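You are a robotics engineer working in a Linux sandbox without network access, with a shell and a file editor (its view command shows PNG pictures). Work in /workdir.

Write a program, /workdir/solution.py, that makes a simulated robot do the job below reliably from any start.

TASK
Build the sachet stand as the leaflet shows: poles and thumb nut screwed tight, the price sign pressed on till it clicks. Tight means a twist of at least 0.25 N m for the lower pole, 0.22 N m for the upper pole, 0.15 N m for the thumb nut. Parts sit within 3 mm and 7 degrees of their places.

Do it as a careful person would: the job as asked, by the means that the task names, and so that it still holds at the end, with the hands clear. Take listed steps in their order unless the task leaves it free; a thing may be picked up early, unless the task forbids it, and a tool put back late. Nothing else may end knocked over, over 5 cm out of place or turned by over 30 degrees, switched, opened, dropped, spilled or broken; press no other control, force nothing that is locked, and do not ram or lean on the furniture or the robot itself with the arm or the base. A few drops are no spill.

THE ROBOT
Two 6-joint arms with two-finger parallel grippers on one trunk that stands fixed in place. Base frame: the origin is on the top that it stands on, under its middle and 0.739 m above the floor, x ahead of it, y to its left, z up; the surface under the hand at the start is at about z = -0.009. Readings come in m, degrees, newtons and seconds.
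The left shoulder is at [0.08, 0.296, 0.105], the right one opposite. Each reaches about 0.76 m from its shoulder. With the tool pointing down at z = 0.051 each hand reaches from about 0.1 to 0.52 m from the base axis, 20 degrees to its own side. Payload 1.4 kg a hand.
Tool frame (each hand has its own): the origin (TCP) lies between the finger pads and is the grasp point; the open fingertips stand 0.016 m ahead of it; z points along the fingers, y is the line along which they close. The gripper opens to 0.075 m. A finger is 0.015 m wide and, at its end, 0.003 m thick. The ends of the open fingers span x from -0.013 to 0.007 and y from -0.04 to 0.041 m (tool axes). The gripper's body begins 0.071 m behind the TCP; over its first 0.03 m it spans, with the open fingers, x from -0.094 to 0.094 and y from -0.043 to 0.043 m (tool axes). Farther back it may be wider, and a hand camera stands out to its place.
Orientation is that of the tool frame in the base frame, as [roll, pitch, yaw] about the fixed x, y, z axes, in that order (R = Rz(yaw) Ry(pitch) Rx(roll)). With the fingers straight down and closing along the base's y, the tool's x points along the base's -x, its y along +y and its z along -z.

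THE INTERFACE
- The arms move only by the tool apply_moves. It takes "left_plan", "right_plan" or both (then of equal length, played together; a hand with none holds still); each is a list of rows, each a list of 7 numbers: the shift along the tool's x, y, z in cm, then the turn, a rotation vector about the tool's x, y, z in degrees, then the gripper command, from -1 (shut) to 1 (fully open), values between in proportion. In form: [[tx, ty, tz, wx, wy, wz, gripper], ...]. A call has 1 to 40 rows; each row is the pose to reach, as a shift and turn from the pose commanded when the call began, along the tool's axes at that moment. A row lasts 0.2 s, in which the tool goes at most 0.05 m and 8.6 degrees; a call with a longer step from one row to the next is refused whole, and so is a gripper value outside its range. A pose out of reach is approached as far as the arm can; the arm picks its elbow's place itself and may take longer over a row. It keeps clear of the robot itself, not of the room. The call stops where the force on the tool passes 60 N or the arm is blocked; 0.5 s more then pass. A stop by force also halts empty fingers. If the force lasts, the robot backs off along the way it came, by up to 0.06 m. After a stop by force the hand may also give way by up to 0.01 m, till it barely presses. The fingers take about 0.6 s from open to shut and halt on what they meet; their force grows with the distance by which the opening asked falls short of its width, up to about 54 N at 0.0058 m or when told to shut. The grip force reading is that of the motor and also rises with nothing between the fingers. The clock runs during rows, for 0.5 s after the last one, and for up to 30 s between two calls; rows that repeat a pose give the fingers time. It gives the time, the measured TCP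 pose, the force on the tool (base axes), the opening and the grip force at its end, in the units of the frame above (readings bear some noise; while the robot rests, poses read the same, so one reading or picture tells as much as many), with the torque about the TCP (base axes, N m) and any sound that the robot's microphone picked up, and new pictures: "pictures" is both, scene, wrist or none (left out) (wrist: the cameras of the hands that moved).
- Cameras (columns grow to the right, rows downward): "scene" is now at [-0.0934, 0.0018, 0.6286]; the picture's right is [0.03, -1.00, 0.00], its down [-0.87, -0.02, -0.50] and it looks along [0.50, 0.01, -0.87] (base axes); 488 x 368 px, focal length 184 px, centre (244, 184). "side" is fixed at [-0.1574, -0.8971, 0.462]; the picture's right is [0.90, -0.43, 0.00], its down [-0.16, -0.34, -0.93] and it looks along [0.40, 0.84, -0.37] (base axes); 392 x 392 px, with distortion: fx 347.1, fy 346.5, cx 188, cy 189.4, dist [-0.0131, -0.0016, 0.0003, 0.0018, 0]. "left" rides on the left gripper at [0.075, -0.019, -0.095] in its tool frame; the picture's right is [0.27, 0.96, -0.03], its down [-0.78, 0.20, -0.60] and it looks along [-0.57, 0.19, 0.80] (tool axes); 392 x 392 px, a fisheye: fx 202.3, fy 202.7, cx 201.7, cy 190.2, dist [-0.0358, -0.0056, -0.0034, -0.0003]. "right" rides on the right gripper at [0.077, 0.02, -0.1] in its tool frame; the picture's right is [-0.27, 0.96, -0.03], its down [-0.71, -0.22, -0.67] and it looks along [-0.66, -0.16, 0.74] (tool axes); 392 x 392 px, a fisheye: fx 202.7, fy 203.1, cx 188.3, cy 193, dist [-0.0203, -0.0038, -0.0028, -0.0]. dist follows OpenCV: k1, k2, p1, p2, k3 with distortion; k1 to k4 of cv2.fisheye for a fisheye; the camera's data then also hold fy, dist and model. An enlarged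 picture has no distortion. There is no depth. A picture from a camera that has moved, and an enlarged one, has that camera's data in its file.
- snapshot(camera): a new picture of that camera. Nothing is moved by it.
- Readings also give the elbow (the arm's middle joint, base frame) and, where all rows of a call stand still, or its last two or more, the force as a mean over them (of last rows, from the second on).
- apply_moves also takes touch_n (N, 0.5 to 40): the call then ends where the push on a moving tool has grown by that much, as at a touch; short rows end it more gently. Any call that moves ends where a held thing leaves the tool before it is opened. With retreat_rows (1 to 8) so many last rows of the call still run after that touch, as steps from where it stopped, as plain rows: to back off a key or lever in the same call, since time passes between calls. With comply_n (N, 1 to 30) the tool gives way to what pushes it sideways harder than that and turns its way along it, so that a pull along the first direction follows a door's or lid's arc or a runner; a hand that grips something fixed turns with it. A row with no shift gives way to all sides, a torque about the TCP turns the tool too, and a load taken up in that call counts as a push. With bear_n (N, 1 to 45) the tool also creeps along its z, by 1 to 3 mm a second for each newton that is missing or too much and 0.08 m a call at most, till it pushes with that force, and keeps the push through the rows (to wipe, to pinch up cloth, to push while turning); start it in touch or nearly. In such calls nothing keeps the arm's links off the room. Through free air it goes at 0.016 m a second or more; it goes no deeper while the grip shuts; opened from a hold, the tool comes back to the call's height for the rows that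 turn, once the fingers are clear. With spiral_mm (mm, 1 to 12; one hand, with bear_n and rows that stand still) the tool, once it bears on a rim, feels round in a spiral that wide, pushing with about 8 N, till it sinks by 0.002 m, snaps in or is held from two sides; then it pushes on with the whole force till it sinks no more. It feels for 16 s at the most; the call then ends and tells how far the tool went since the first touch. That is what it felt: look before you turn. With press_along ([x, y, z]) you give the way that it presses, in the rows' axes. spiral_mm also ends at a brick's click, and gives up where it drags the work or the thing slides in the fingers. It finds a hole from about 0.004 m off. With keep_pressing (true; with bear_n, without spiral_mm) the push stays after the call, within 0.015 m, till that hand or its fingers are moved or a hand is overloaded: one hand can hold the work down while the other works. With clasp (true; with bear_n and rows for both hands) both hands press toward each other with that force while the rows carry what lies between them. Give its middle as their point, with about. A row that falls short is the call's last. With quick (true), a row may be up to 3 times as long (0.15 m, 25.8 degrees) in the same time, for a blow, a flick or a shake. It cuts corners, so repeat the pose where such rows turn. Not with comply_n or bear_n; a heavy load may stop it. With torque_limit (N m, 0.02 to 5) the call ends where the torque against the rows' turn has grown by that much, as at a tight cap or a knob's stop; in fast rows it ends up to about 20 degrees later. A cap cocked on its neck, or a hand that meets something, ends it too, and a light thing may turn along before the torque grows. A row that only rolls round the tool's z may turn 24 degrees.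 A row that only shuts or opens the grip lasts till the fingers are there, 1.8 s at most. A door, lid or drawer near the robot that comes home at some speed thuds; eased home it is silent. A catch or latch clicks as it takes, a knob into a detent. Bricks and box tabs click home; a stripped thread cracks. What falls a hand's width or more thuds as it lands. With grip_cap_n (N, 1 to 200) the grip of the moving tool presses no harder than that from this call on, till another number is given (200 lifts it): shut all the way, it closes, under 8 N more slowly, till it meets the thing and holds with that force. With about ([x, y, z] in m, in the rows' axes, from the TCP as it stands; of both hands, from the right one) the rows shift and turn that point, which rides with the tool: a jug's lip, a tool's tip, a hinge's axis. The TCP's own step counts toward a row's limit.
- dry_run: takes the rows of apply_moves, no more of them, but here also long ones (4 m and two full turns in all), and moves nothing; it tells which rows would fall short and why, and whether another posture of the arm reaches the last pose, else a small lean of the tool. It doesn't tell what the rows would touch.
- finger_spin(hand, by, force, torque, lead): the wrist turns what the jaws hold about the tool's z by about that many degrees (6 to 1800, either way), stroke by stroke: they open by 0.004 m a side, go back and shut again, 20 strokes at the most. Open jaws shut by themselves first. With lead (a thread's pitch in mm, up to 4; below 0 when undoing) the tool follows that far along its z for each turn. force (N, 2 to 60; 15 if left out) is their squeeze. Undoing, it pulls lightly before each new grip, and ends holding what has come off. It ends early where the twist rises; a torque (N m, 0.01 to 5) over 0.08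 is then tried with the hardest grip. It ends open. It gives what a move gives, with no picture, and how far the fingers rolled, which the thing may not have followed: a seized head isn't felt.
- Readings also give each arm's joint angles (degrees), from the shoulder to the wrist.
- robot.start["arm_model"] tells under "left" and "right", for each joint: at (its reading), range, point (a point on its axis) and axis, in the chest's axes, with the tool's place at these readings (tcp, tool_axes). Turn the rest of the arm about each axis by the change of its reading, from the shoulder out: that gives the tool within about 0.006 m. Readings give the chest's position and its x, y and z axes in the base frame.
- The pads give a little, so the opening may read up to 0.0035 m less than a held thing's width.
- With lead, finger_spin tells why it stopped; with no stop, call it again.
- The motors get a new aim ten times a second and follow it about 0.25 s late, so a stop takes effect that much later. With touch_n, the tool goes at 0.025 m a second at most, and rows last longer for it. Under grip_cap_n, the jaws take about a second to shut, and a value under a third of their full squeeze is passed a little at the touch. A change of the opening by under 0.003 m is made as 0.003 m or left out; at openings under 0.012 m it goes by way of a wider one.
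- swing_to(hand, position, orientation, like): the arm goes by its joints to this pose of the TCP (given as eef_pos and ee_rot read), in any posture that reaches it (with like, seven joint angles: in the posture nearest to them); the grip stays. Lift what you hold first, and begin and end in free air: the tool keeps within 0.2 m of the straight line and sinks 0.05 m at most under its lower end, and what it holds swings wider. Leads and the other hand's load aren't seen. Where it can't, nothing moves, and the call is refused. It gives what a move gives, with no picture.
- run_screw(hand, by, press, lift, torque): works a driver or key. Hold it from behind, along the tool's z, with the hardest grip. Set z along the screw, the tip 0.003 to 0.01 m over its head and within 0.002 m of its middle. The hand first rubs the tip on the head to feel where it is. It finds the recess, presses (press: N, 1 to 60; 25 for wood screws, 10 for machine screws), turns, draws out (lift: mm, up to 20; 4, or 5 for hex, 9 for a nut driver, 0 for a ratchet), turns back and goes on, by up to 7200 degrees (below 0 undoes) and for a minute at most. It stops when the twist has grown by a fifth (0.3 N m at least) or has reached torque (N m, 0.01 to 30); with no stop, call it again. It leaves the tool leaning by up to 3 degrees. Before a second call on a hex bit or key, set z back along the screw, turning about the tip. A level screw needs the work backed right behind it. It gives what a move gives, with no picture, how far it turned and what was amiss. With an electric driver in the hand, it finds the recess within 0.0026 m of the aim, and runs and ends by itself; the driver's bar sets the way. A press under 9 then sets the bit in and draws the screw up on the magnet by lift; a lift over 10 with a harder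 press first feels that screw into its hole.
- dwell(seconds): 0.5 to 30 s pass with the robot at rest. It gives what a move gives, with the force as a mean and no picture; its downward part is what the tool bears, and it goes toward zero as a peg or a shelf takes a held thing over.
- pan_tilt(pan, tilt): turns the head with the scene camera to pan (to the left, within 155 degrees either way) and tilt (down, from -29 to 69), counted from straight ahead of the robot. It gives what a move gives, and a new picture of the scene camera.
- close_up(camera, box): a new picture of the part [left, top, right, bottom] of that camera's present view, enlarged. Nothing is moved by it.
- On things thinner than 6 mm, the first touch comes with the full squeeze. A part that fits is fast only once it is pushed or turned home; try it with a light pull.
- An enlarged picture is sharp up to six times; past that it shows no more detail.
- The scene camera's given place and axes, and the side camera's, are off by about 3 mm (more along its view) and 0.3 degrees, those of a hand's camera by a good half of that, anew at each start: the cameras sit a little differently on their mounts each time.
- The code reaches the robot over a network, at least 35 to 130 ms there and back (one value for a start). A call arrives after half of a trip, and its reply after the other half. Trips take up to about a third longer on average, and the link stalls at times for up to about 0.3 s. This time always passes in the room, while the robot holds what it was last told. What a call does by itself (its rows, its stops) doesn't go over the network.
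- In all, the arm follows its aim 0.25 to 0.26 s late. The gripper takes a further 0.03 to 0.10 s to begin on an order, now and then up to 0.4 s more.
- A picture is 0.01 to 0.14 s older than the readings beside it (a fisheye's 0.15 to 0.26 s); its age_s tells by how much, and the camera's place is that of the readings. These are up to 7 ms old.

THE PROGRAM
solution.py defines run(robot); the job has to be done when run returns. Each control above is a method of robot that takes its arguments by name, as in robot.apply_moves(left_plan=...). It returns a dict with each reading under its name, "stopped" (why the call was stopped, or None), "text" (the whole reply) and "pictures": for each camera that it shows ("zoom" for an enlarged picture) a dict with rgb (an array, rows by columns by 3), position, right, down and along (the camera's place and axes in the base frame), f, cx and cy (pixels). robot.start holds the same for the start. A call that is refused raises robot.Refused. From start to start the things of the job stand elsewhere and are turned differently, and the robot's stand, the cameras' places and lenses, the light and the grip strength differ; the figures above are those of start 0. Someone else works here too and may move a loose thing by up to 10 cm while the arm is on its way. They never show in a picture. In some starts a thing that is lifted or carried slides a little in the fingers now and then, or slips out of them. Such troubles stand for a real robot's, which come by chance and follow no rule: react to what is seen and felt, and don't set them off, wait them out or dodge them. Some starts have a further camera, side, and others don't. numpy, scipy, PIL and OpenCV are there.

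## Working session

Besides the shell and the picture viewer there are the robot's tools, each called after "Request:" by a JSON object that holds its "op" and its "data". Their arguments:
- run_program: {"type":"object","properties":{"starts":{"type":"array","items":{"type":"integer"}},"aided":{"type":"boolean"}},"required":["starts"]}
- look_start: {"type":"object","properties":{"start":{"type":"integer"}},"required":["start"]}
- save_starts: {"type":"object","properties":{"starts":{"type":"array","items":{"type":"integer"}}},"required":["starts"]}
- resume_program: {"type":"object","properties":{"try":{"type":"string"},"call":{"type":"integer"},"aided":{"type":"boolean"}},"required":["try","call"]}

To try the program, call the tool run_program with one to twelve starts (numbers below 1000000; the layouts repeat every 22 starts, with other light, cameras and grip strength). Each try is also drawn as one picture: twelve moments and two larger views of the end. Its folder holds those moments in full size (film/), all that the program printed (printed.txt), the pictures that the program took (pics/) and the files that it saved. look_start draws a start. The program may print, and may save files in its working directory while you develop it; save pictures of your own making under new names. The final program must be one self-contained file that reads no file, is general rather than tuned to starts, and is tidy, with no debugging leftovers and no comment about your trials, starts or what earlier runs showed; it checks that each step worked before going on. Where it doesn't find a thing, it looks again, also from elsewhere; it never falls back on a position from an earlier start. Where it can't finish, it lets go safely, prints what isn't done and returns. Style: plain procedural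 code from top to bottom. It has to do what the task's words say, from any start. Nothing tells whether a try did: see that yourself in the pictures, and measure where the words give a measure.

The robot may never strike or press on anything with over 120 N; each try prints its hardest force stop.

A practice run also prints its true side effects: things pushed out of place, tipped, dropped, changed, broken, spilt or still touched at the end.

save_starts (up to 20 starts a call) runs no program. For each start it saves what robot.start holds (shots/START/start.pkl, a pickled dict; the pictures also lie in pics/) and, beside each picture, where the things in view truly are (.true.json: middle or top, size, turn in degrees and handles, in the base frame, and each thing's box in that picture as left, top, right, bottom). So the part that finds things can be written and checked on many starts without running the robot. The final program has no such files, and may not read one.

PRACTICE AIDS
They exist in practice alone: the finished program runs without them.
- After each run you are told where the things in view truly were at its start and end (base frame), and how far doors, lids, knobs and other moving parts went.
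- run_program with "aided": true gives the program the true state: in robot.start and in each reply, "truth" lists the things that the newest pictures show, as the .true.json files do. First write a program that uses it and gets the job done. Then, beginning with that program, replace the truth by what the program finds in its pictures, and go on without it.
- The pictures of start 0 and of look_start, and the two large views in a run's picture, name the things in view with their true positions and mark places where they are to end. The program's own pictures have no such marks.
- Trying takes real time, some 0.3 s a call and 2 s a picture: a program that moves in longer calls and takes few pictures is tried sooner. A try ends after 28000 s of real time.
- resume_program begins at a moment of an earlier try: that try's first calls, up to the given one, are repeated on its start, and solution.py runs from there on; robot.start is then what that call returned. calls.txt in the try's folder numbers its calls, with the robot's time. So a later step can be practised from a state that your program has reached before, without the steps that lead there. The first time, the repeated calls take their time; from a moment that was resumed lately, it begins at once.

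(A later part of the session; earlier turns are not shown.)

```bash
cd /workdir && cat src/h_steps.py
```

```text
# ---------------------------------------------------------------- joining

TIP, SHOULDER, PITCH = 232.7, 210.6, 1.25
STACK = {
    "collar": Record(edges=(42, 32), seat=18, grasps=[low_pinch(0, 0, tilt, 10, 2.5) for tilt in (10, 20, 30)]),
    "lower pole": Record(edges=(42,), thread=38, seat=32, torque=0.25, grips=3, grasps=[pinch(0, 58, 0, 10, 3)]),
    "upper pole": Record(edges=(116,), thread=112, seat=106, torque=0.22, grips=1, grasps=[pinch(0, 57, 0, 35, 5)]),
    "hub": Record(edges=(TIP, SHOULDER), seat=180, grasps=[low_pinch(0, 0, 42, 9, 5)]),
    "cover": Record(edges=(TIP, SHOULDER), seat=202, grasps=[low_pinch(1, 0, 40, 12, 1)]),
    "nut": Record(edges=(TIP, 227), thread=220, seat=SHOULDER, torque=0.15, grips=1, grasps=[low_pinch(1, 0, 40, 12, 3)]),
    "sign": Record(edges=(TIP, 230), seat=222.7, grasps=[low_pinch(0, 0, 41, 6, 6)]),
}
STIFFNESS = np.array([1.4, 1.4, 1.4, 0.175, 0.175, 0.175])  # N m per degree
MOUNTED = spread((0.3, 0.3, 0.5), (0.5, 0.5, 4))
HOVER = 0.02


def on_axis(height):
    """The foot's frame, raised to a height of the drawings."""
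    return where(named("foot")) @ up(height * MM * size())


def height_of(part):
    return relation(part, named("foot"))[0][2, 3] / (MM * size())


def stand():
    """The foot and all that is on it, from the bottom up."""
    built = [part for part in W.parts if part.parent is named("foot") or part.parent is named("hub")]
    return [named("foot")] + sorted(built, key=height_of)


def outward(arm):
    """The direction from the arm's base to the stand, in degrees about the foot's axis."""
    return heading((on_axis(0) - arm.base.pose)[:, 3]) - heading(on_axis(0)[:, 0])


def sight_stand(cameras, drift=0.3):
    """Measure the top of the stand, which may have drifted by so many mm. False if it wasn't there when last in view."""
    loosen(named("foot"), spread((drift, drift, 0), 0))
    tops = [part for part in stand() if part.name != "hook"][-2:]
    answers = [look(camera, part, draws=4) for camera in cameras for part in tops]
    W.stand_seen = True in answers or W.stand_seen and False not in answers
    return W.stand_seen


def find_stand():
    """Make sure of the stand's place from afar, and search for it if it has been moved."""
    if W.stand_seen and sight_stand([W.scene], 1):
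        return True
    for arm in W.arms:
        travel(arm, lookout(arm, 0), 1)
    foot, hub, parts = named("foot"), named("hub"), stand()
    before = foot.pose
    for part in parts:
        part.found = False
    found = search(foot, 6 if len(parts) < 4 else 1)
    for part in parts:
        part.found = True
    if not found:
        reset(foot, W.table, before, FRESH)
    if hub.parent is foot:
        loosen(hub, spread(0, (0, 0, 15)))
        look(W.scene, hub, draws=30)
    W.stand_seen = False
    W.stand_seen = sight_stand([W.scene]) or found
    return W.stand_seen


def hover(arm, part, goal):
    """Bring the held part to just over the pose that goal() gives, correcting by sight. From too near, the collar hides the stud."""
    if not go_to(arm, up(HOVER + 0.014 * (part.name == "collar")) @ goal() @ inverse(part.pose)):
        return False
    for lift in (0.01, 0.003):
        if not check_grip(arm, part) or slid(part) or not sight_stand((arm.camera, W.scene)):
            return False
        look(W.scene, part)
        glide(arm, up(lift) @ goal() @ inverse(part.pose), 0.003, rest=2)
    return check_grip(arm, part)


def spiral(radius, rows=38, loops=3):
    """Small shifts that wind out to the radius and come back to the middle."""
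    along = np.linspace(0, 1, rows)
    out, angle = radius * np.interp(along, [0, 0.1, 0.85, 1], [0, 0.4, 1, 0]), 2 * np.pi * (loops * along + W.random.uniform())
    return np.array([shift(x, y, 0) for x, y in zip(out * np.cos(angle), out * np.sin(angle))])


def look_anew(arm, part, tool):
    """Lift the held part off what it has caught on, to this tool pose, and measure both again."""
    glide(arm, tool, 0.002, rest=2)
    if not check_grip(arm, part):
        return False
    look(W.scene, part)
    return sight_stand((arm.camera, W.scene), 1)


def pass_edge(arm, part, spin, edge):
    """Lower the held part over an edge of the stud, feeling round for the hole where it catches."""
    def tool(height):
        return shift(*lead, 0) @ on_axis(edge + height) @ spin @ inverse(part.pose)

    lead = np.zeros(2)
    for attempt in range(8):
        if attempt % 2:
            trace(arm, spiral((2.5 + attempt / 2) * MM) @ tool(-4), free=False)
        elif attempt and not look_anew(arm, part, tool(3)):
            return False
        glide(arm, tool(-5.5), 0.002, free=False)
        dbg('EDGE', part.name, edge, attempt, rel(part, named('foot')), height_of(part))
        if height_of(part) < edge - 2.5:
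            return holds(arm, part) or check_grip(arm, part)
        lead = np.clip(lead - (where(part) - on_axis(0))[:2, 3] / 2, -3 * MM, 3 * MM)
    return False


def rate_turns(arm, tool, angles, opening, lift=0.0):
    """Scores for a tool pose, given in the foot's frame, turned about the stand's axis by each of the angles."""
    tools = on_axis(0) @ turn("z", angles) @ tool
    return rate(arm, tools, stand(), opening, up(lift) @ tools)


def stroke(arm, tool, opening, lift=0.0):
    """The longest run of such turns that the arm can make, clockwise."""
    angles = outward(arm) - heading(-tool[:, 0]) + np.arange(100, -101, -5)
    able = dict(zip(angles, rate_turns(arm, tool, angles, opening, lift) > 0))
    return np.array(max((list(run) for ok, run in itertools.groupby(angles, able.get) if ok), key=len, default=[]))


def thread_on(arm, part, choose):
    """Fetch a part and get it over the stud, turned by the angle that choose() gives. Returns that turn, or None."""
    job = STACK[part.name]
    if not fetch(arm, part, all_round(job.grasps)) or not find_stand():
        return None
    angles = stroke(arm, up(job.edges[0] * MM * size()) @ inverse(part.pose), span(part), HOVER)
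    if not len(angles):
        put_away(arm)
        return None
    spin = turn("z", choose(angles))
    if hover(arm, part, lambda: on_axis(job.edges[0]) @ spin):
        if all(pass_edge(arm, part, spin, edge) for edge in job.edges):
            return spin
        glide(arm, up((job.edges[0] + 20 - height_of(part)) * MM) @ where(arm), 0.003, rest=2)
    if not part.found and norm((where(part) - on_axis(0))[:2, 3]) < 0.008:
        look_on_stud(arm, part)
    return None


def look_on_stud(arm, part):
    """See whether a part that has left the fingers over the stud has come to ride on it."""
    job, spin = STACK[part.name], turn("z", heading(relation(part, named("foot"))[0][:, 0]))
    work_fingers(arm, span(part))
    withdraw(arm)
    for height in getattr(job, "thread", job.seat), job.edges[-1]:
        reset(part, named("foot"), up(height * MM * size()) @ spin, MOUNTED)
        part.found, part.play = True, MOUNTED
        if look(arm.camera, part, draws=6) and look(W.scene, part) is not False:
            return True
    return lose(part)


def middle_of(angles):
    return angles.mean()


def mount(arm, part, height):
    """Let go of a part that now rides on the stud."""
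    spin = turn("z", heading(relation(part, named("foot"))[0][:, 0]))
    let_go(arm, part)
    reset(part, named("foot"), up(height * MM * size()) @ spin, MOUNTED)
    part.play = MOUNTED


def withdraw(arm):
    glide(arm, where(arm) @ shift(0, 0, -0.04), rest=2)


def reach_for(arm, parts, grasps):
    """Bring the open fingers round one of these parts of the stand, by the handiest of the grasps. Returns that part, or None."""
    if not find_stand():
        return None
    choices = list(itertools.product(parts, grasps))
    part, grasp = choices[rate(arm, np.array([where(part) @ grasp for part, grasp in choices]), stand(), span(parts[0])).argmax()]
    set_opening(arm, span(part))
    near = go_to(arm, where(part) @ grasp @ up(-0.04)) and sight_stand([arm.camera])
    return part if near and glide(arm, where(part) @ grasp, 0.005) else None


def still_there(arm, part):
    """Whether a part that has been let go on the stand has stayed there, as far as the cameras can tell."""
    answers = [look(camera, part, draws=4) for camera in (arm.camera, W.scene)]
    return True in answers or False not in answers or lose(part)


def is_seated(arm, part):
    """Look at a mounted part, and tell whether it is down on its seat."""
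    loosen(part, spread((0, 0, 1), 0))
    seen = sight_stand((arm.camera, W.scene), 1.5) or find_stand()
    dbg('HEIGHT', part.name, seen, height_of(part) - STACK[part.name].seat)
    return seen and height_of(part) < STACK[part.name].seat + 2.5


def slip_on(arm, name):
    """Put the collar, the hub or the cover on."""
    part, seat = named(name), STACK[name].seat
    if part.parent is not named("foot"):
        spin = thread_on(arm, part, middle_of)
        if spin is None:
            return False
        for _ in range(12):
            height = height_of(part)
            if height < seat + 1.5:
                break
            tool = on_axis(max(height - 12, seat - 3)) @ spin @ inverse(part.pose)
            glide(arm, tool, 0.002, free=False)
            if height_of(part) > max(height - 2, seat + 1.5):
                trace(arm, spiral(2 * MM, 14, 1) @ tool, free=False)
        dbg('SEAT', height_of(part) - seat)
        if name == "hub":
            swivel(arm, wrapped(slot_place(arm) - heading(relation(part, named("foot"))[0][:, 0]), 60))
        mount(arm, part, seat if height_of(part) < seat + 3 else height_of(part))
        withdraw(arm)
    if is_seated(arm, part):
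        return True
    attach(part, W.table, MOUNTED)
    return False


def swivel(arm, angle):
    """Turn the tool about the stand's axis."""
    tool = up(1 * MM) @ inverse(on_axis(0)) @ where(arm)
    return trace(arm, on_axis(0) @ turn("z", np.linspace(0, angle, int(abs(angle) / 4) + 2)) @ tool, free=False)


def twist(arm):
    """The torque that the tool feels about the stand's axis, against a clockwise turn."""
    lever = (where(arm) - on_axis(0))[:3, 3]
    return W.reply[arm.name + "_ft_torque"][2] + np.cross(lever, W.reply[arm.name + "_contact_force"])[2]


def bear(arm, tools, force):
    """Aim the motors so that the tool, led through these true poses, presses down the stand's axis with the force."""
    aims = []
    for q in joints_for(arm.base.pose, np.array([*tools, tools[-1], tools[-1]])):
        axes, pivots = joint_axes(link_poses(arm.base.pose, q))
        aims.append(read_joints(arm, q) - force * np.cross(axes, on_axis(0)[:3, 3] - pivots)[:, 2] / STIFFNESS)
    return not np.isnan(aims).any() and send(arm, link_poses(arm.nominal, np.clip(aims, *JOINT_RANGE))[5])


def tighten(arm, torque, rows):
    """With the hardest grip, press down and turn on toward this twist, in small steps of so many rows. Returns the twist that was held."""
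    work_fingers(arm, 0, grip_cap_n=200)
    tool, twists = inverse(on_axis(0)) @ where(arm), []
    for _ in range(14):
        tools = turn("z", np.linspace(0, -np.clip((torque - twist(arm)) / 0.17, 0, 3), rows)) @ tool
        bear(arm, on_axis(0) @ tools, 13)
        tool, twists = tools[-1], twists + [twist(arm)]
    dbg('TIGHT', np.array(twists), W.reply[arm.name + "_contact_force"])
    bear(arm, [where(arm)], 0)
    return sorted(twists)[-4]


def run_down(arm, part):
    """Turn the part stroke by stroke with a light grip till it resists, then tighten it, in several grips if anything gives. True if it is tight."""
    job, resists, held = STACK[part.name], False, []
    for count in range(70):
        tool = up(height_of(part) * MM * size()) @ job.grasps[0]
        angles = stroke(arm, tool, span(part))
        if len(angles) < 6:
            return False
        sits = resists or held or height_of(part) < job.seat - 0.8
        now = angles.mean() + wrapped(heading(-relation(arm, named("foot"))[0][:, 0]) - angles.mean())
        set_opening(arm, span(part))
        trace(arm, on_axis(0) @ turn("z", np.linspace(now, angles[0], int(abs(angles[0] - now) / 7) + 2)) @ tool, rest=2)
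        if sits or count % 3 == 0:
            loosen(part, spread((0, 0, 0.4), (0, 0, 10)))
            if not sight_stand([arm.camera] + [W.scene] * bool(sits), 2 if sits else 0.5) or height_of(part) > job.thread + 8:
                return False
        if sits and height_of(part) < job.seat + 2.5:
            settle(arm, on_axis(0) @ turn("z", angles[0]) @ tool, 1.2 * MM)
            slow = bool(held) and job.grips > 1
            excess = tighten(arm, job.torque + (0.6 if slow else 0.47), 30 if slow else 2) - job.torque
            held = held + [excess] if excess > 0.1 else []
            if held:
                let_go(arm, part)
                if sum(value > 0.3 for value in held) >= job.grips or len(held) >= job.grips + 3:
                    return True
                continue
        set_opening(arm, 0)
        for piece in np.array_split(angles, 1 + len(angles) // 11 * (height_of(part) < job.seat + 1.5)):
            whole = trace(arm, on_axis(0) @ turn("z", piece) @ tool, free=False, grip_cap_n=17 if part.name == "nut" else 22)
            dbg('TWIST', count, whole, round(twist(arm), 2), 'h', round(height_of(part) - job.seat, 1), len(piece))
            resists = not whole or twist(arm) > 0.18
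            if resists:
                break
        if arm.opening < width_of(part) / 2:
            return lose(part)
        swept = 90 + wrapped(angles[0] - heading(-relation(arm, named("foot"))[0][:, 0]) - 90)
        part.pose = up(-PITCH * MM * swept / 360) @ turn("z", -swept) @ part.pose
    return False


def screw_on(arm, name):
    """Put a pole or the nut on its thread, run it down and tighten it."""
    part, job = named(name), STACK[name]
    if part.parent is not named("foot"):
        spin = thread_on(arm, part, lambda angles: angles[len(angles) // 8])
        if spin is None:
            return False
        glide(arm, on_axis(job.thread - 4) @ spin @ inverse(part.pose), 0.002, free=False)
        dbg('THREAD', height_of(part) - job.thread)
        tool = up((height_of(part) - 3) * MM * size()) @ spin @ inverse(part.pose)
        angles = stroke(arm, tool, span(part))
        angles = angles - 360 * np.round(angles[:1] / 360)
        trace(arm, on_axis(0) @ turn("z", np.r_[0, angles[angles < 0]]) @ tool, free=False)
        mount(arm, part, job.thread - 0.4)
    elif not reach_for(arm, [part], all_round(job.grasps)):
        return False
    tight = run_down(arm, part)
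    work_fingers(arm, span(part), grip_cap_n=200)
    withdraw(arm)
    return tight and is_seated(arm, part)


def press_on(arm, name):
    """Put the sign on the stud and press harder and harder till it clicks, rocking it a little if it jams."""
    part, seat = named(name), STACK[name].seat
    if part.parent is not named("foot"):
        W.clicked = False
        spin = thread_on(arm, part, middle_of)
        if spin is None:
            return False
        glide(arm, on_axis(seat) @ spin @ inverse(part.pose), 0.002, free=False)
    elif reach_for(arm, [part], all_round(STACK[name].grasps)):
        work_fingers(arm, 0)
    else:
        return False
    tool, pivot = where(arm), on_axis(seat + 6)
    for force, rock in (6, 0), (10, 0), (14, 0), (18, 0), (18, 3), (22, 3), (25, 4), (28, 3), (28, 5), (33, 4), (33, 6):
        tilts = [nudged(np.eye(4), np.r_[0, 0, 0, T[:3, 3]]) for T in spiral(rock * DEG, 24 if rock else 2, 2)]
        if W.clicked or not bear(arm, pivot @ tilts @ inverse(pivot) @ tool, force) or (tool - where(arm))[2, 3] > 0.022:
            break
        dbg('PRESS', force, rock, rel(part, named('foot')), height_of(part))
    bear(arm, [up(-1.5 * MM) @ tool], 0)
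    mount(arm, part, seat + 2 * (not W.clicked))
    withdraw(arm)
    seated = is_seated(arm, part)
    if not W.clicked:
        still_there(arm, part)
    return seated and W.clicked


# ---------------------------------------------------------------- the hooks

HOOK_GRASP = low_pinch(23, 180, 36, 8, 3)
FLOOR, RIM = 4, 22


def pocket(slot, height):
    """A hook's pose in the hub's frame: in the slot at this angle, with its underside at this height."""
    return turn("z", slot) @ shift(19.55 * MM * size(), 0, height * MM * size())


def hook_tool():
    """The tool, in the foot's frame, that holds a hook over a slot along the foot's x."""
    return up(STACK["hub"].seat * MM * size()) @ pocket(0, RIM) @ leaning(1) @ HOOK_GRASP


def slot_place(arm):
    """The angle about the foot's axis where a slot is filled, so that the hook can then bring the next slot there."""
    angles = stroke(arm, hook_tool(), 0.026, HOVER)
    return max(angles.mean() - 30, min(angles[-1] + 15, angles.mean())) if len(angles) else outward(arm) + 180


def free_slots():
    taken = [heading(part.pose[:, 0]) for part in W.parts if part.parent is named("hub")]
    return np.array([slot for slot in range(0, 360, 60) if all(abs(wrapped(slot - other)) > 30 for other in taken)])


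def hub_angle():
    return heading(named("hub").pose[:, 0])


def leaning(share):
    """The tilt that lets one corner of a hook's head dip into its pocket first."""
    return turn("y", -8 * share) @ turn("x", -6 * share)


def rate_slots(arm):
    return rate_turns(arm, hook_tool(), hub_angle() + free_slots(), 0.026, HOVER)


def sink_hook(arm, hook, slot):
    """Work the held hook's head into the pocket under it and down to the floor."""
    hub = named("hub")

    def tool(height, share=0.0):
        return where(hub) @ pocket(slot, height) @ leaning(share) @ inverse(hook.pose)

    def depth():
        return relation(hook, hub)[0][2, 3] / (MM * size())

    state = lambda: gap(np.eye(4), inverse(where(hub) @ pocket(slot, RIM)) @ where(hook)) / spread(1, 1)
    for attempt in range(6):
        glide(arm, tool(RIM - 3.5, 1), 0.002, free=False); dbg('HOOK down', state())
        trace(arm, spiral((2.5 + attempt / 3) * MM) @ tool(RIM - 3.5, 1), rest=2, free=False)
        loosen(hub, MOUNTED)
        if not check_grip(arm, hook):
            return False
        for camera in (arm.camera, W.scene):
            look(camera, hub, draws=4)
        dbg('HOOK wiggled', state())
        if depth() < RIM - 0.8:
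            trace(arm, spiral(1.5 * MM, 24, 2) @ np.array([tool(RIM - 6 + 2 * share, share) for share in np.linspace(1, 0, 24)]), free=False)
            dbg('HOOK level', state())
            stuck = 0
            while depth() > FLOOR + 1.2 and stuck < 3:
                before = depth()
                trace(arm, spiral((1 + stuck) * MM, 12, 1) @ tool(max(before - 7, FLOOR - 4)), free=False)
                stuck += depth() > before - 1
                dbg('HOOK deeper', state())
            if check_grip(arm, hook) and depth() < FLOOR + 2.5:
                return True
        loosen(hub, MOUNTED)
        if not holds(arm, hook) or not look_anew(arm, hook, tool(RIM + 5, depth() > RIM - 2)) or slid(hook):
            break
    glide(arm, up(0.02) @ where(arm), rest=2)
    return False


def bring_slot(arm):
    """With the hub in its grasp, the hand turns the nearest free slot to where it is filled, or as near as it can."""
    hub, reach = named("hub"), stroke(arm, relation(arm, named("foot"))[0], 0.026)
    if len(free_slots()) and len(reach):
        reach = reach - 360 * np.round(reach.mean() / 360)
        wanted = wrapped(slot_place(arm) - hub_angle() - free_slots())
        angle = np.clip(wanted[np.argmin(np.abs(wanted - reach.mean()))], reach[-1], reach[0])
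        swivel(arm, angle)
        hub.pose = hub.pose @ turn("z", angle)
    loosen(hub, MOUNTED)


def turn_hub(arm):
    """Turn the hub by one of its hooks, or by its rim if it has none."""
    hooks = [part for part in W.parts if part.parent is named("hub")]
    part = reach_for(arm, hooks, [HOOK_GRASP]) if hooks else reach_for(arm, [named("hub")], all_round(STACK["hub"].grasps))
    if part:
        work_fingers(arm, 0)
        bring_slot(arm)
        let_go(arm, part)
        withdraw(arm)
        sight_stand((arm.camera, W.scene))


def urgency(hook):
    """A held hook goes in first, and then the one that is hardest to get at, since each hook on the hub takes room."""
    if is_arm(hook.parent) or not hook.found:
        return 9 if hook.found else -9
    ease = max(rate_grasps(arm, hook, where(hook), grasps_of(hook)).max() for arm in W.arms)
    return 6 - ease if ease > 1 else ease


def hang(arm, count):
    """Drop hooks into the hub's slots till it has so many."""
    hub = named("hub")
    if len(free_slots()) <= 6 - count:
        return True
    for _ in range(4):
        if rate_slots(arm).max() < 0 and put_away(arm):
            turn_hub(arm)
    loose = [part for part in W.parts if part.name == "hook" and part.parent is not hub]
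    hook = max(loose, key=urgency)
    if not fetch(arm, hook, HOOK_GRASP[None]) or not find_stand() or rate_slots(arm).max() < 0:
        return False
    off = np.abs(wrapped(hub_angle() + free_slots() - slot_place(arm)))
    slot = free_slots()[np.argmin(off + 360 * (rate_slots(arm) < 0))]
    if not hover(arm, hook, lambda: where(hub) @ pocket(slot, RIM + 1.3) @ leaning(1)) or not sink_hook(arm, hook, slot):
        return False
    reset(hook, hub, pocket(slot, FLOOR), spread((0.3, 0.3, 1), (1, 2, 1)))
    hook.play = spread(0.5, 2)
    bring_slot(arm)
    let_go(arm, hook)
    withdraw(arm)
    sight_stand((arm.camera, W.scene))
    return still_there(arm, hook)


# ---------------------------------------------------------------- the job

STEPS = [(slip_on, "collar"), (screw_on, "lower pole"), (screw_on, "upper pole"), (slip_on, "hub"),
         *[(hang, count) for count in range(1, 7)], (slip_on, "cover"), (screw_on, "nut"), (press_on, "sign")]


def attempt(step, what):
    """One try at a step, by the arm that is nearer to the stand."""
    for arm in W.arms:
        arm.barred = []
    try:
        done = step(min(W.arms, key=lambda arm: norm((on_axis(0) - arm.base.pose)[:2, 3])), what)
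    except W.robot.Refused as refusal:
        print("The robot refused a call:", refusal)
        return False
    dbg('STEP', what, done)
    return done


def finish():
    """Put down what the hands still hold, and take them clear."""
    for arm in W.arms:
        try:
            if put_away(arm):
                park(arm)
        except W.robot.Refused as refusal:
            print("The robot refused a call:", refusal)


def run(robot):
    begin(robot)
    survey()
    left = list(STEPS)
    while left and named("foot").found and any(attempt(*left[0]) for _ in range(6)):
        left.pop(0)
    finish()
    for step, what in left:
        print("Not done:", f"hook {what}" if step is hang else what)
    if not left:
        print("The sachet stand is built.")
```

```bash
cd /workdir && ./dv 033_start119 1085 1113 . 220
```

```text
[1085] mv r 22} t 2165.1 [.3409,-.0427,.2209] F [-2.2,-.7,-2.2] M [-.02,-.05,-.02] w .0442 .1
[1086] mv r 28,'grip_cap_n': 17} t 2172.7 [.3293,-.0334,.2205] F [-.9,-1.7,.2] M [-.05,.06,.04] w .0252 13.7
[1086] TWIST 7 True .05 h 4.3 26
[1087] mv r 22} t 2178.0 [.3415,-.0424,.2211] F [-2.1,-1.3,-2.1] M [.02,-.04,-.06] w .0442 .0
[1088] mv r 28,'grip_cap_n': 17} t 2185.4 [.3291,-.0335,.2203] F [-1.1,-2.1,.2] M [-.06,.08,.01] w .0252 13.6
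[1088] TWIST 8 True .03 h 3.9 26
[1089] mv r 22} t 2190.6 [.3419,-.0429,.2201] F [-2.5,-.5,-1.2] M [.02,-.03,-.02] w .0442 .2
[1090] fit right cover sup .64 sh .73 sur 3 mm [-.1 -.7 -.2] deg [1.1 5.1 -.8]
[1091] fit right nut sup .54 sh .71 sur 4 mm [-.3 .2 0.] deg [2.9 10.9 -2.2]
[1092] mv r 28,'grip_cap_n': 17} t 2198.4 [.3293,-.0333,.2195] F [-.9,-2.9,.3] M [-.08,.07,.03] w .0252 14.5
[1092] TWIST 9 True .05 h 3.5 26
[1093] mv r 22} t 2203.6 [.3415,-.0429,.2199] F [-3.1,-.1,-3.0] M [.01,-.04,-.02] w .0442 .1
[1094] mv r 28,'grip_cap_n': 17} t 2211.2 [.3289,-.0333,.2191] F [-1.0,-2.1,.1] M [-.06,.1,.1] w .0252 14.7
[1094] TWIST 10 True .12 h 3.1 26
[1095] mv r 22} t 2216.4 [.3414,-.0436,.2196] F [-3.7,-.5,-1.7] M [-.03,-.02,-.03] w .0442 .1
[1096] mv r 28,'grip_cap_n': 17} t 2223.8 [.329,-.0333,.219] F [-.7,-2.5,.3] M [-.07,.03,.06] w .0252 13.9
[1096] TWIST 11 True .08 h 2.6 26
[1097] mv r 22} t 2229.1 [.3421,-.0432,.2195] F [-2.5,-.5,-1.8] M [.0,-.05,-.06] w .0442 .1
[1098] fit right cover sup .67 sh .68 sur 2 mm [-.1 -1.1 -0.] deg [.1 -.4 .4]
[1099] fit right nut sup .48 sh .70 sur 7 mm [.2 .9 -.1] deg [3.2 12.2 -2.6]
[1100] mv r 28,'grip_cap_n': 17} t 2237.0 [.3285,-.0329,.2183] F [-1.2,-2.5,-.2] M [-.06,.07,.04] w .0252 13.6
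[1100] TWIST 12 True .06 h 2.9 26
[1101] mv r 22} t 2242.2 [.3417,-.0426,.2187] F [-3.6,-.4,-2.3] M [-.02,-.03,-.02] w .0442 .0
[1102] mv r 28,'grip_cap_n': 17} t 2249.8 [.3297,-.0335,.2185] F [-1.0,-2.6,-.2] M [-.05,.08,.08] w .0252 13.8
[1102] TWIST 13 True .1 h 2.4 26
[1103] mv r 22} t 2255.0 [.3413,-.0432,.2196] F [-3.1,-1.2,-1.9] M [.01,-.03,-.06] w .0442 .1
[1104] mv r 28,'grip_cap_n': 17} t 2262.8 [.329,-.0331,.2186] F [-.5,-1.9,.3] M [-.05,.05,.09] w .025 15.1
[1104] TWIST 14 True .1 h 2.0 26
[1105] mv r 23} t 2268.3 [.3433,-.0425,.2178] F [-2.3,.1,-2.8] M [-.01,-.07,-.01] w .0441 .0
[1106] fit right cover sup .70 sh .60 sur 2 mm [.1 -.1 .2] deg [1. 5.4 -.9]
[1107] fit right nut sup .42 sh .49 sur 4 mm [.2 -.5 .4] deg [1.9 7.6 -1.6]
[1108] mv r 29,'grip_cap_n': 17} t 2274.8 [.3325,-.0378,.2263] F [-.8,-2.2,.0] M [.01,-.01,.04] w .0061 40.6 stopped in row 20 (right hand): the held thing left the tool; the commanded pose is now the measured one
[1109] swing_to {'hand': 'right','position': [.33,-.04,.23],'orientation': [179.7,42.0,-155.7]} t 2275.6 [.3329,-.0382,.2267] F [-.7,.0,.9] M [-.01,.01,.04] w .0061 40.3
[1109] TWIST 15 False .04 h 1.5 27
[1110] mv r 2,'grip_cap_n': 200} t 2276.8 [.3328,-.0379,.2267] F [.0,.5,-1.0] M [-.01,.0,-.01] w .0442 .1
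[1111] mv r 8} t 2279.0 [.308,-.0499,.26] F [.7,-.2,-1.5] M [.01,.02,.02] w .0442 .0
[1111] STEP nut False
[1112] SEARCH nut
[1113] mv l 5} t 2280.7 [.3908,.21,.3407] F [-1.5,.8,-2.7] M [.02,-.06,-.02] w .025 .1
[1113] MISS .5 1
```

```bash
cd /workdir && cat src/g_handling.py
```

```text
# ---------------------------------------------------------------- handling

HELD = spread((2, 0.3, 2), (1, 5, 1))


def named(name):
    return next(part for part in W.parts if part.name == name)


def up(height):
    return shift(0, 0, height)


def trace(arm, tools, rest=1, **options):
    """Lead the tool through these true poses, one a row, after the fingers have got to their opening."""
    path = joints_for(arm.base.pose, np.array(tools))
    if np.isnan(path).any():
        return False
    sense, arm.sense = arm.sense, np.clip(arm.sense + (path[-1] - true_joints(arm, arm.q)) / 0.3, -1, 1)
    path, arm.sense = [read_joints(arm, q) for q in path], sense
    return follow(arm, [arm.q] * (arm.grip != arm.gripped) + path, rest, **options)


def glide(arm, goal, stride=0.008, rest=1, **options):
    """Move the tool in a straight line to a true pose."""
    start = where(arm)
    step = gap(start, goal)
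    count = int(max(norm(step[:3]) / stride, norm(step[3:]) / (4 * DEG))) + 1
    return trace(arm, [nudged(start, step * k / count) for k in range(1, count + 1)], rest, **options)


def settle(arm, goal, tolerance):
    """Correct what friction has left of the way to the goal. False if the tool stays far off."""
    for _ in range(2):
        if norm(gap(where(arm), goal)[:3]) > tolerance:
            glide(arm, goal)
    return norm(gap(where(arm), goal)[:3]) < 3 * tolerance


def set_opening(arm, width):
    arm.grip = float(np.clip(2 * width / 0.075 - 1, -1, 1))


def work_fingers(arm, width, **options):
    set_opening(arm, width)
    send(arm, [arm.aim] * 2, **options)


def pinch(x, z, azimuth, tilt, depth):
    """Tool pose in a part's frame: the fingers close across the point (x, 0, z), which lies depth beyond the TCP (mm)."""
    return shift(x * MM, 0, z * MM) @ turn("z", azimuth) @ turn("y", 180 - tilt) @ shift(0, 0, -depth * MM)


def low_pinch(x, azimuth, tilt, depth, gap_mm):
    """A pinch whose fingertips stay so far above the part's underside."""
    return pinch(x, gap_mm + (16 - depth) * np.cos(tilt * DEG) + 7 * abs(np.sin(tilt * DEG)), azimuth, tilt, depth)


def rate(arm, tools, spared, opening, *others):
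    """How good each tool pose is, together with its others, from the distance to joint stops and obstacles; below 0 if it won't do."""
    q = joints_for(arm.base.pose, np.array([tools, *others]))
    margin = joint_margin(q - W.x[arm.offset]).min(0)
    for barred in arm.barred:
        margin[np.abs(q - barred).max(2).min(0) < 9] = 0
    score, able = np.full(len(tools), -1.0), np.flatnonzero(margin > 2.5)
    if len(able):
        room, floor, own = (value.reshape(len(q), -1).min(0) for value in
                            clearance(arm, q[:, able].reshape(-1, 6), obstacles(arm, spared, True), opening, loaded=False))
        ease = np.minimum(margin[able], 12) / 12 + 1 - np.abs(q[0, able, 4:]).sum(1) / 250
        space = np.minimum(np.minimum(room, own * 0.6), 0.015) / 0.005
        score[able] = np.where(floor > 0, space + np.where(space > 0.1, ease, 0.9), -1)
    return score


def all_round(grasps):
    return (turn("z", np.arange(0, 360, 15))[:, None] @ np.array(grasps)).reshape(-1, 4, 4)


def grasps_of(part):
    """Every way to take the part off the table as it lies."""
    lean, tilts = quarters(tilt_of(part, where(part))), (-40, -30, -15, 0, 20, 40)
    if part.name == "hook":
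        nubs = [pinch(66.75 * size(), (17.8 + 3.75 * abs(np.tan(tilt * DEG))) * size() + 0.9, 90 * side, tilt * side, 16)
                for side in (-1, 1) for tilt in (-lean * np.array([0.54, 0.6]) if lean else (-45, -25, 0, 25, 45))]
        if not lean:
            bars = np.array([low_pinch(x, azimuth, tilt, 8, 3) for x in (16, 25, 37, 50) for azimuth in (0, 180) for tilt in tilts])
            to_head = distance_to([(np.eye(4), part.kind.solids[0], size())], carry(bars, FINGER_BEADS[:, :3])) - FINGER_BEADS[:, 3]
            return np.r_[nubs, bars[to_head.min(1) > 3 * MM]]
        flank = up(8.9 * MM * size()) @ turn("x", -lean)
        return np.array(nubs + [flank @ low_pinch(x, azimuth, tilt, 14.5, -2.5)
                                for x in (30, 48) for azimuth in (0, 180) for tilt in (-40, -20, 0, 20, 40, 55)])
    if part.name.endswith("pole"):
        aslant = [pinch(2 * np.sign(tilt), 56, 0, tilt, 11) for tilt in (-60, -55, -50, 55, 60, 65)]
        across = [pinch(0, z, 0, side + tilt, 11.5) for z in (25, 45) for side in (-90, 90) for tilt in (-30, -10, 10, 30)]
        return all_round([pinch(0, 58, 0, tilt, 8) for tilt in ((0, 15, 30) if part.name == "lower pole" else (35,))] + aslant + across)
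    if lean == 90:
        return all_round([pinch(0, part.kind.height / 2 / MM, 0, side + tilt, 11) for side in (-90, 90) for tilt in tilts])
    return inverse(tipped(part, lean)) @ all_round([low_pinch(0, 0, tilt, 11, max(1.5, part.kind.height / MM - 15)) for tilt in tilts])


def span(part):
    """How wide the fingers open for the part."""
    return min(0.075, width_of(part) + 0.018)


def rate_grasps(arm, part, poses, grasps):
    """Scores, poses by grasps, for taking the part where it would lie. A hook's small nub is the second choice."""
    poses = np.reshape(poses, (-1, 1, 4, 4))
    tools = poses @ grasps
    slope = np.abs(tools[..., 2, 1])
    score, level = np.full(slope.shape, -1.0), (slope < (0.5 if part.awry else 0.3 if part.name.endswith("pole") else 0.1)) & (tools[..., 2, 2] < -0.35)
    score[level] = rate(arm, tools[level], [part], span(part), standoff(part, poses, tools, 0.05)[level], up(0.035) @ tools[level])
    return score * (1 - slope) * (1 - 0.6 * (part.name == "hook") * (poses[..., 2, 2] > 0.995) * np.abs(grasps[:, 0, 1]))


def free_places(part, count):
    """Poses on bare table, between the arms, where there is room for the part."""
    spots = W.random.uniform([0.15, max(-0.32, W.border + 0.05), 0], [0.42, 0.32, 0], (20 * count, 3))
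    room = distance_to(things([part]) + MAST, carry(where(W.table), spots + [0, 0, 0.005])) - part.kind.radius
    spots = spots[np.argsort(-np.minimum(room, 0.02), kind="stable")[:count]]
    return np.array([where(W.table) @ shift(*spot) @ turn("z", W.random.uniform(0, 360)) for spot in spots])


def best_transfer(part, pose, places, worth):
    """The best way to move the part from a pose to each of the places, as (score, arm, grasp, place), best first."""
    options, grasps = [], grasps_of(part)
    for arm in W.arms:
        here = rate_grasps(arm, part, pose, grasps)[0]
        some = [k for k in np.argsort(-here - W.random.uniform(0, 1, len(here)))[:16] if here[k] > 0]
        if some:
            there = np.minimum(rate_grasps(arm, part, places, grasps[some]), worth[:, None])
            score = np.minimum(there, here[some] + there / 10 - 0.1)
            options += [(row.max(), arm, grasps[some[row.argmax()]], place) for row, place in zip(score, places) if row.max() > 0]
    return sorted(options, key=lambda option: -option[0])


def plan_transfer(part, arm, finals):
    """The first move of those that bring the part upright to where the arm can take it by one of the final grasps."""
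    lean, goals = quarters(tilt_of(part, where(part))), free_places(part, 200)
    short = 0 if part.name.endswith("pole") else 12 if part.name == "hook" or lean == 180 else 25
    worth = np.maximum(rate_grasps(arm, part, goals @ tipped(part, 0), finals[::1 + len(finals) // 9]).max(1), 2.1 * bool(lean))
    goals, worth = goals[worth > 2] @ tipped(part, lean - np.sign(lean) * (90 - short)), worth[worth > 2]
    options = best_transfer(part, where(part), goals, worth)[:1]
    if options and options[0][0] > 3.3:
        return options[0]
    halts = free_places(part, 60) @ tipped(part, lean)
    for score, mover, grasp, place in best_transfer(part, where(part), halts, np.full(len(halts), 9))[:30]:
        if options and max(option[0] for option in options) >= min(score - 1, 3.2):
            break
        options += [(min(score, onward[0]) - 1, mover, grasp, place) for onward in best_transfer(part, place, goals, worth)[:1]]
    return max(options, key=lambda option: option[0], default=None)


def go_to(arm, tool):
    """Travel to a true pose; one that can't be got to is barred from then on."""
    q = joints_for(arm.base.pose, tool)
    if joint_margin(q) < -8:
        return False
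    if not travel(arm, q):
        arm.barred.append(q)
        return False
    return True


def check_grip(arm, part):
    """See how the part sits in the fingers, where it may have slid. False if it has left them."""
    if not holds(arm, part):
        work_fingers(arm, span(part))
        return lose(part)
    if by_stud(arm, part) and not slid(part):
        hold = 90 * MM if arm.opening > 9 * MM else part.kind.height - 5 * MM
        part.pose = part.pose @ up(inverse(part.pose)[2, 3] - hold * size())
        loosen(part, 3 * HELD)
    loosen(part, HELD / 5)
    if not look(arm.camera, part, draws=4):
        look(arm.camera, part, 3 * HELD, 30)
    return True


def slid(part):
    """Whether the held part has moved so far in the fingers that it has to be taken anew."""
    off = gap(np.eye(4), part.pose @ part.grasp)
    return norm(off[:3]) > 5 * MM or part.pose[:3, 2] @ part.grasp[2, :3] < np.cos(9 * DEG)


def let_go(arm, part):
    """Take the load off the arm, then open the fingers: first a little, so that they steady the part, then wide."""
    send(arm, [read_pose(W.reply, arm.name)] * 2)
    work_fingers(arm, max(width_of(part) + 4 * MM, 0.0125))
    work_fingers(arm, span(part))


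def pick(arm, part, grasp):
    """Take the part off the table by this grasp and lift it."""
    part.grasp, part.rest = grasp, resting(part, where(part))
    set_opening(arm, span(part))
    if not go_to(arm, standoff(part, where(part), where(part) @ grasp, 0.05)):
        return False
    seen = look(arm.camera, part, draws=6)
    if seen is not False:
        glide(arm, standoff(part, where(part), where(part) @ grasp, 0.02), rest=2)
        seen = look(arm.camera, part, draws=2)
    if not seen:
        arm.barred.append(true_joints(arm, arm.q))
        return seen is False and refute(part)
    glide(arm, where(part) @ grasp, 0.005)
    if not settle(arm, where(part) @ grasp, 1.2 * MM):
        arm.barred.append(true_joints(arm, arm.q))
        glide(arm, standoff(part, where(part), where(arm), 0.05), rest=2)
        return False
    work_fingers(arm, 0)
    attach(part, arm, spread((0.7, 0.8, 0.5), 0.8))
    off = gap(np.eye(4), part.pose @ grasp)
    part.pose, part.play = nudged(np.eye(4), off * [1, 0, 1, 0, 1, 0]) @ inverse(grasp), HELD
    if abs(arm.opening + 1.5 * MM - width_of(part)) > 3.5 * MM:
        arm.barred.append(true_joints(arm, arm.q))
        work_fingers(arm, span(part))
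    glide(arm, up(0.035) @ where(arm), rest=2)
    return check_grip(arm, part)


def set_down(arm, part, place):
    """Put the held part on the table at this pose and take the hand away."""
    if not go_to(arm, up(0.03) @ place @ inverse(part.pose)) or not check_grip(arm, part):
        return False
    look(W.scene, part)
    glide(arm, up(0.005) @ place @ inverse(part.pose))
    glide(arm, up(-0.002) @ place @ inverse(part.pose), 0.002, free=False)
    lean = tilt_of(part, place)
    place = shift(*(where(part) - place)[:2, 3], 0) @ place @ inverse(tipped(part, lean)) @ tipped(part, quarters(lean))
    let_go(arm, part)
    reset(part, W.table, inverse(where(W.table)) @ place, spread((2, 2, 0.2), (0.1, 0.1, 3)))
    part.play, part.awry = LYING, False
    glide(arm, standoff(part, place, where(arm), 0.05), rest=2)
    return not 5 < abs(lean) < 45 and look(arm.camera, part, draws=6) or lose(part)


def standoff(part, poses, tools, distance):
    """Tool poses so far short of a grasp: back along the fingers for a standing pole or a fallen hook, else straight up."""
    level = poses[..., 2:3, 2:3] > 0.5
    return np.where(level if part.name.endswith("pole") else ~level & (part.name == "hook"), tools @ up(-1.4 * distance), up(distance) @ tools)


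def width_of(part):
    """The width that the fingers take, by the part's latest grasp."""
    return (np.abs(part.grasp[:3, 1]) @ [6.5 * MM, 7.5 * MM, 17.8 * MM] if part.name == "hook" else 2 * part.kind.solids[0].half[0]) * size()


def by_stud(arm, part):
    """Whether a pole has slid through the fingers so far that they have shut on its stud."""
    return part.name.endswith("pole") and 3 * MM < arm.opening < 14 * MM


def holds(arm, part):
    return part.parent is arm and (0.8 * width_of(part) - 3.5 * MM < arm.opening < width_of(part) + 2 * MM or by_stud(arm, part))


def lose(part):
    """The part is no longer where it was thought to be."""
    attach(part, W.table, spread(0, 0))
    part.found, part.lost, part.play = False, True, LYING
    return False


def refute(part):
    """The part has turned out not to lie where it was seen."""
    part.refuted.append(place_of(part, relation(part, W.table)[0]))
    return lose(part)


def fetch(arm, part, finals):
    """Get the part into the arm's hand by one of the final grasps, after moving it about on the table if need be."""
    if part.parent is arm and check_grip(arm, part) and not slid(part):
        return True
    balked = 0
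    for _ in range(40):
        if not all(map(put_away, W.arms)) or not (part.found or search(part)):
            return False
        if not part.sure and not examine(part):
            continue
        scores = rate_grasps(arm, part, where(part), finals)[0] - 9 * (where(part)[2, 2] < 0.5)
        plan = None if scores.max() > 2.2 else plan_transfer(part, arm, finals)
        if scores.max() > max(0, plan[0] if plan else 0):
            plan = scores.max(), arm, finals[scores.argmax()], None
        if plan and plan[0] > (balked < 3) and carry_out(part, *plan):
            if plan[3] is None and part.parent is arm and not slid(part):
                return True
        else:
            dbg('PLAN', part.name, 'none', plan and plan[0], balked)
            balked += 1
            if balked > 20:
                return refute(part)
            if balked % 3 == 0:
                (dislodge if balked % 9 else make_room)(part)
    return False


def carry_out(part, score, arm, grasp, place):
    """Pick the part up by a grasp, and set it down at the place if there is one. False if the robot won't go there."""
    dbg('PLAN', part.name, round(score, 1), arm.name, grasp[2, 2].round(2), place is not None and np.r_[place[:3, 3], place[2, 2]])
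    poses = [where(part)] + [place] * (place is not None)
    able = park(other_arm(arm)) and all(allowed(arm, standoff(part, T, T @ grasp, z)) for T in poses for z in (0, 0.05))
    if able and recheck(poses) and pick(arm, part, grasp) and place is not None:
        set_down(arm, part, place)
    return able


def make_room(part):
    """Move the nearest loose part that may be in the way to another spot."""
    def away(poses):
        return norm(poses[..., :2, 3] - place_of(part, where(part))[:2], axis=-1)

    for other in sorted(loose_parts(), key=lambda other: away(where(other))):
        if other is not part and away(where(other)) < 0.19:
            places = free_places(other, 100) @ tipped(other, quarters(tilt_of(other, where(other))))
            for plan in best_transfer(other, where(other), places, 9 * (away(places) > 0.22))[:1]:
                carry_out(other, *plan)
                return


def fingertips_at(part, opening):
    """Tool poses of any lean whose fingertips, so far open, lie low across the part's long axis, or round a standing hook's nub."""
    azimuth, tilt, roll, along = W.random.uniform([0, 115, 0, -0.7], [360, 180, 360, 0.7], (6000, 4)).T
    tools, pose, hook = turn("z", azimuth) @ turn("y", tilt) @ turn("z", roll), scaled(where(part)), part.name == "hook"
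    body, axis = part.kind.solids[hook], np.eye(3)[0 if hook else 2]
    aims, heights = carry(pose, body.middle + np.outer(along, body.half * axis)), carry(pose, body.corners)[:, 2]
    aims[:, 2] = heights.min() + 3 * MM
    askew = np.abs(tools[:, :3, 1] @ pose[:3, :3] @ axis) * bool(opening) > 0.5
    if hook and tilt_of(part, pose) ** 2 < 100:
        aims[askew], askew = carry(pose, np.array([[66.75, 0, 19]]) * MM), False
    tips = carry(tools, np.array([(x * MM, side * (opening / 2 + 3 * MM), 0.016) for x in (-6, 7) for side in (-1, 1)]))
    tools[:, :3, 3] = aims - np.c_[0.012 * tools[:, :2, 2], tips[..., 2].min(1)]
    return tools[(np.abs(tools[:, 2, 1]) * opening < np.ptp(heights) / 5) > askew]


def plan_shifts(part):
    """Ways to tow or push a low part to where it can be grasped, as (score, arm, opening, tool, shift), best first."""
    corners, plans = carry(scaled(where(part)), part.kind.corners), []
    for way, length in itertools.product(ring(1, 0, 12)[1:], (0.06, 0.12) * int(np.ptp(corners[:, 2]) < 0.065)):
        room = distance_to(things([part]) + MAST, np.r_[corners, (corners + corners.mean(0)) / 2] + np.linspace(0, way * length, 13)[:, None]).min(1)
        if room.min() > min(room[0] - 1 * MM, 4 * MM):
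            worth = max(rate_grasps(arm, part, shift(*way * (length - 0.01)) @ where(part), grasps_of(part)).max() for arm in W.arms)
            for arm, opening in itertools.product(W.arms * int(worth > 1), (span(part), 0)):
                tools = fingertips_at(part, opening)
                back = W.random.uniform(0.008, part.kind.radius + 0.02, len(tools)) * (opening == 0)
                starts = tools - back[:, None, None] * (shift(*way) - np.eye(4))
                scores = np.minimum(rate(arm, starts, [], opening, starts @ up(-0.04)), rate(arm, tools, [part], opening, shift(*way * length) @ starts))
                score = min(scores.max(), worth) * (1.3 - 5 * length) * (2 if opening else 1)
                plans.append((score, arm, opening, starts[(scores - 20 * back).argmax()], shift(*way * length)))
    return sorted((plan for plan in plans if plan[0] > (2 if plan[2] else 1)), key=lambda plan: -plan[0])


def dislodge(part):
    """Slide a part that can't be grasped where it lies onto open table: pinched askew, or else pushed by the shut fingers."""
    for score, arm, opening, tool, way in plan_shifts(part)[:6]:
        dbg('PLAN push', part.name, round(score, 1), arm.name, way[:2, 3], opening, tool[:3, 2], where(part)[:3, 3])
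        hold = inverse(where(part)) @ tool
        set_opening(arm, opening)
        if park(other_arm(arm)) and allowed(arm, tool) and go_to(arm, tool @ up(-0.04)):
            if look(arm.camera, part, draws=6) is not False:
                glide(arm, where(part) @ hold, 0.005)
                work_fingers(arm, 0, grip_cap_n=6)
                glide(arm, way @ where(part) @ hold, 0.004, free=False)
                work_fingers(arm, opening, grip_cap_n=200)
                glide(arm, where(arm) @ up(-0.04))
            return lose(part)
    return False


def loose_parts():
    return [part for part in W.parts if part.found and part.parent is W.table and part.name != "foot"]


def put_away(arm):
    """Set down whatever the arm holds, the way it lay, on any bare spot that the arm can get to."""
    for part in W.parts:
        for _ in range(6):
            if part.parent is arm and check_grip(arm, part):
                places = free_places(part, 150) @ part.rest
                place = places[rate_grasps(arm, part, places, part.grasp[None]).argmax()]
                if allowed(arm, place @ part.grasp):
                    set_down(arm, part, place)
    return not any(part.parent is arm for part in W.parts)


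def recheck(poses):
    """Look whether the loose parts near these poses, and the tall one, are still where they were; search for one that isn't."""
    for part in loose_parts():
        before = where(part)
        near = min(norm((before - pose)[:2, 3]) for pose in poses) < 0.13
        if (near or part.name == "upper pole") and in_sight(W.scene, part) > 0.7 and look(W.scene, part, draws=2) is False and not part.faint:
            lose(part)
            part.faint = search(part) and norm((where(part) - before)[:3, 3]) < 0.01
            return False
    return True


def tilt_of(part, pose):
    """By how many degrees a part in this pose has tipped over; a hook does so to one side or the other."""
    return heading(pose[2, [2, 1]]) if part.name == "hook" else np.degrees(np.arccos(pose[2, 2].clip(-1, 1)))


def quarters(angle):
    return 90 * round(angle / 90)
```

```bash
cd /workdir && ./dv 033_start112 0 1400 'TIGHT|STEP|HEIGHT|SEARCH|stopped|STUD' 260
```

```text
[58] SEARCH sign
[145] HEIGHT collar True -.4315277137715334
[145] STEP collar True
[147] STUD 10.067887
[270] TIGHT [.26 .33 .33 .32 .38 .36 .33 .31 .36 .35 .33 .37 .35 .35] [-.9,-.4,9.1]
[295] TIGHT [.31 .36 .37 .36 .34 .37 .37 .38 .36 .35 .3 .32 .32 .33] [-.3,-1.2,9.0]
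[321] TIGHT [.33 .33 .33 .36 .34 .34 .38 .33 .38 .33 .33 .39 .34 .35] [-.3,-.6,8.6]
[347] TIGHT [.33 .35 .34 .37 .36 .4 .43 .35 .34 .32 .33 .35 .32 .33] [-1.0,.0,9.7]
[373] TIGHT [.34 .34 .33 .36 .34 .4 .37 .33 .34 .38 .33 .35 .36 .37] [-2.4,.7,10.3]
[399] TIGHT [.3 .36 .37 .39 .36 .33 .37 .39 .31 .34 .36 .34 .36 .36] [-.1,-.7,9.7]
[409] HEIGHT lower pole True .5823774161636734
[409] STEP lower pole True
[518] TIGHT [.21 .2 .19 .38 .4 .42 .4 .42 .35 .48 .41 .41 .45 .34] [-.6,-.6,12.4]
[541] TIGHT [.39 .38 .4 .38 .4 .42 .31 .45 .42 .4 .22 .44 .5 .29] [-.7,-.8,12.2]
[565] TIGHT [.4 .4 .44 .43 .4 .3 .39 .29 .45 .25 .38 .42 .42 .3] [-.8,-.9,11.2]
[589] TIGHT [.38 .4 .44 .41 .43 .46 .42 .44 .45 .16 .26 .45 .29 .3] [-1.0,.2,10.5]
[597] HEIGHT upper pole True -.570443663564447
[597] STEP upper pole True
[637] HEIGHT hub True -.2572150404371314
[637] STEP hub True
[707] STEP 1 True
[752] STEP 2 True
[818] STEP 3 True
[882] STEP 4 True
[950] STEP 5 True
[994] STEP 6 True
[1030] HEIGHT cover True -.6095567254317018
[1030] STEP cover True
[1124] TIGHT [.18 .18 .22 .18 .14 .45 .51 .4 .3 .47 .43 .44 .49 .42] [-.2,-1.2,12.3]
[1147] TIGHT [.43 .48 .42 .42 .41 .49 .43 .44 .35 .46 .43 .43 .39 .26] [-.5,.3,10.9]
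[1171] TIGHT [.5 .46 .47 .49 .48 .44 .45 .49 .35 .44 .36 .45 .48 .48] [.2,-2.2,13.5]
[1179] HEIGHT nut True .795965744889287
[1179] STEP nut True
[1187] SEARCH sign
[1282] HEIGHT sign True .25663619618097755
[1282] STEP sign True
```

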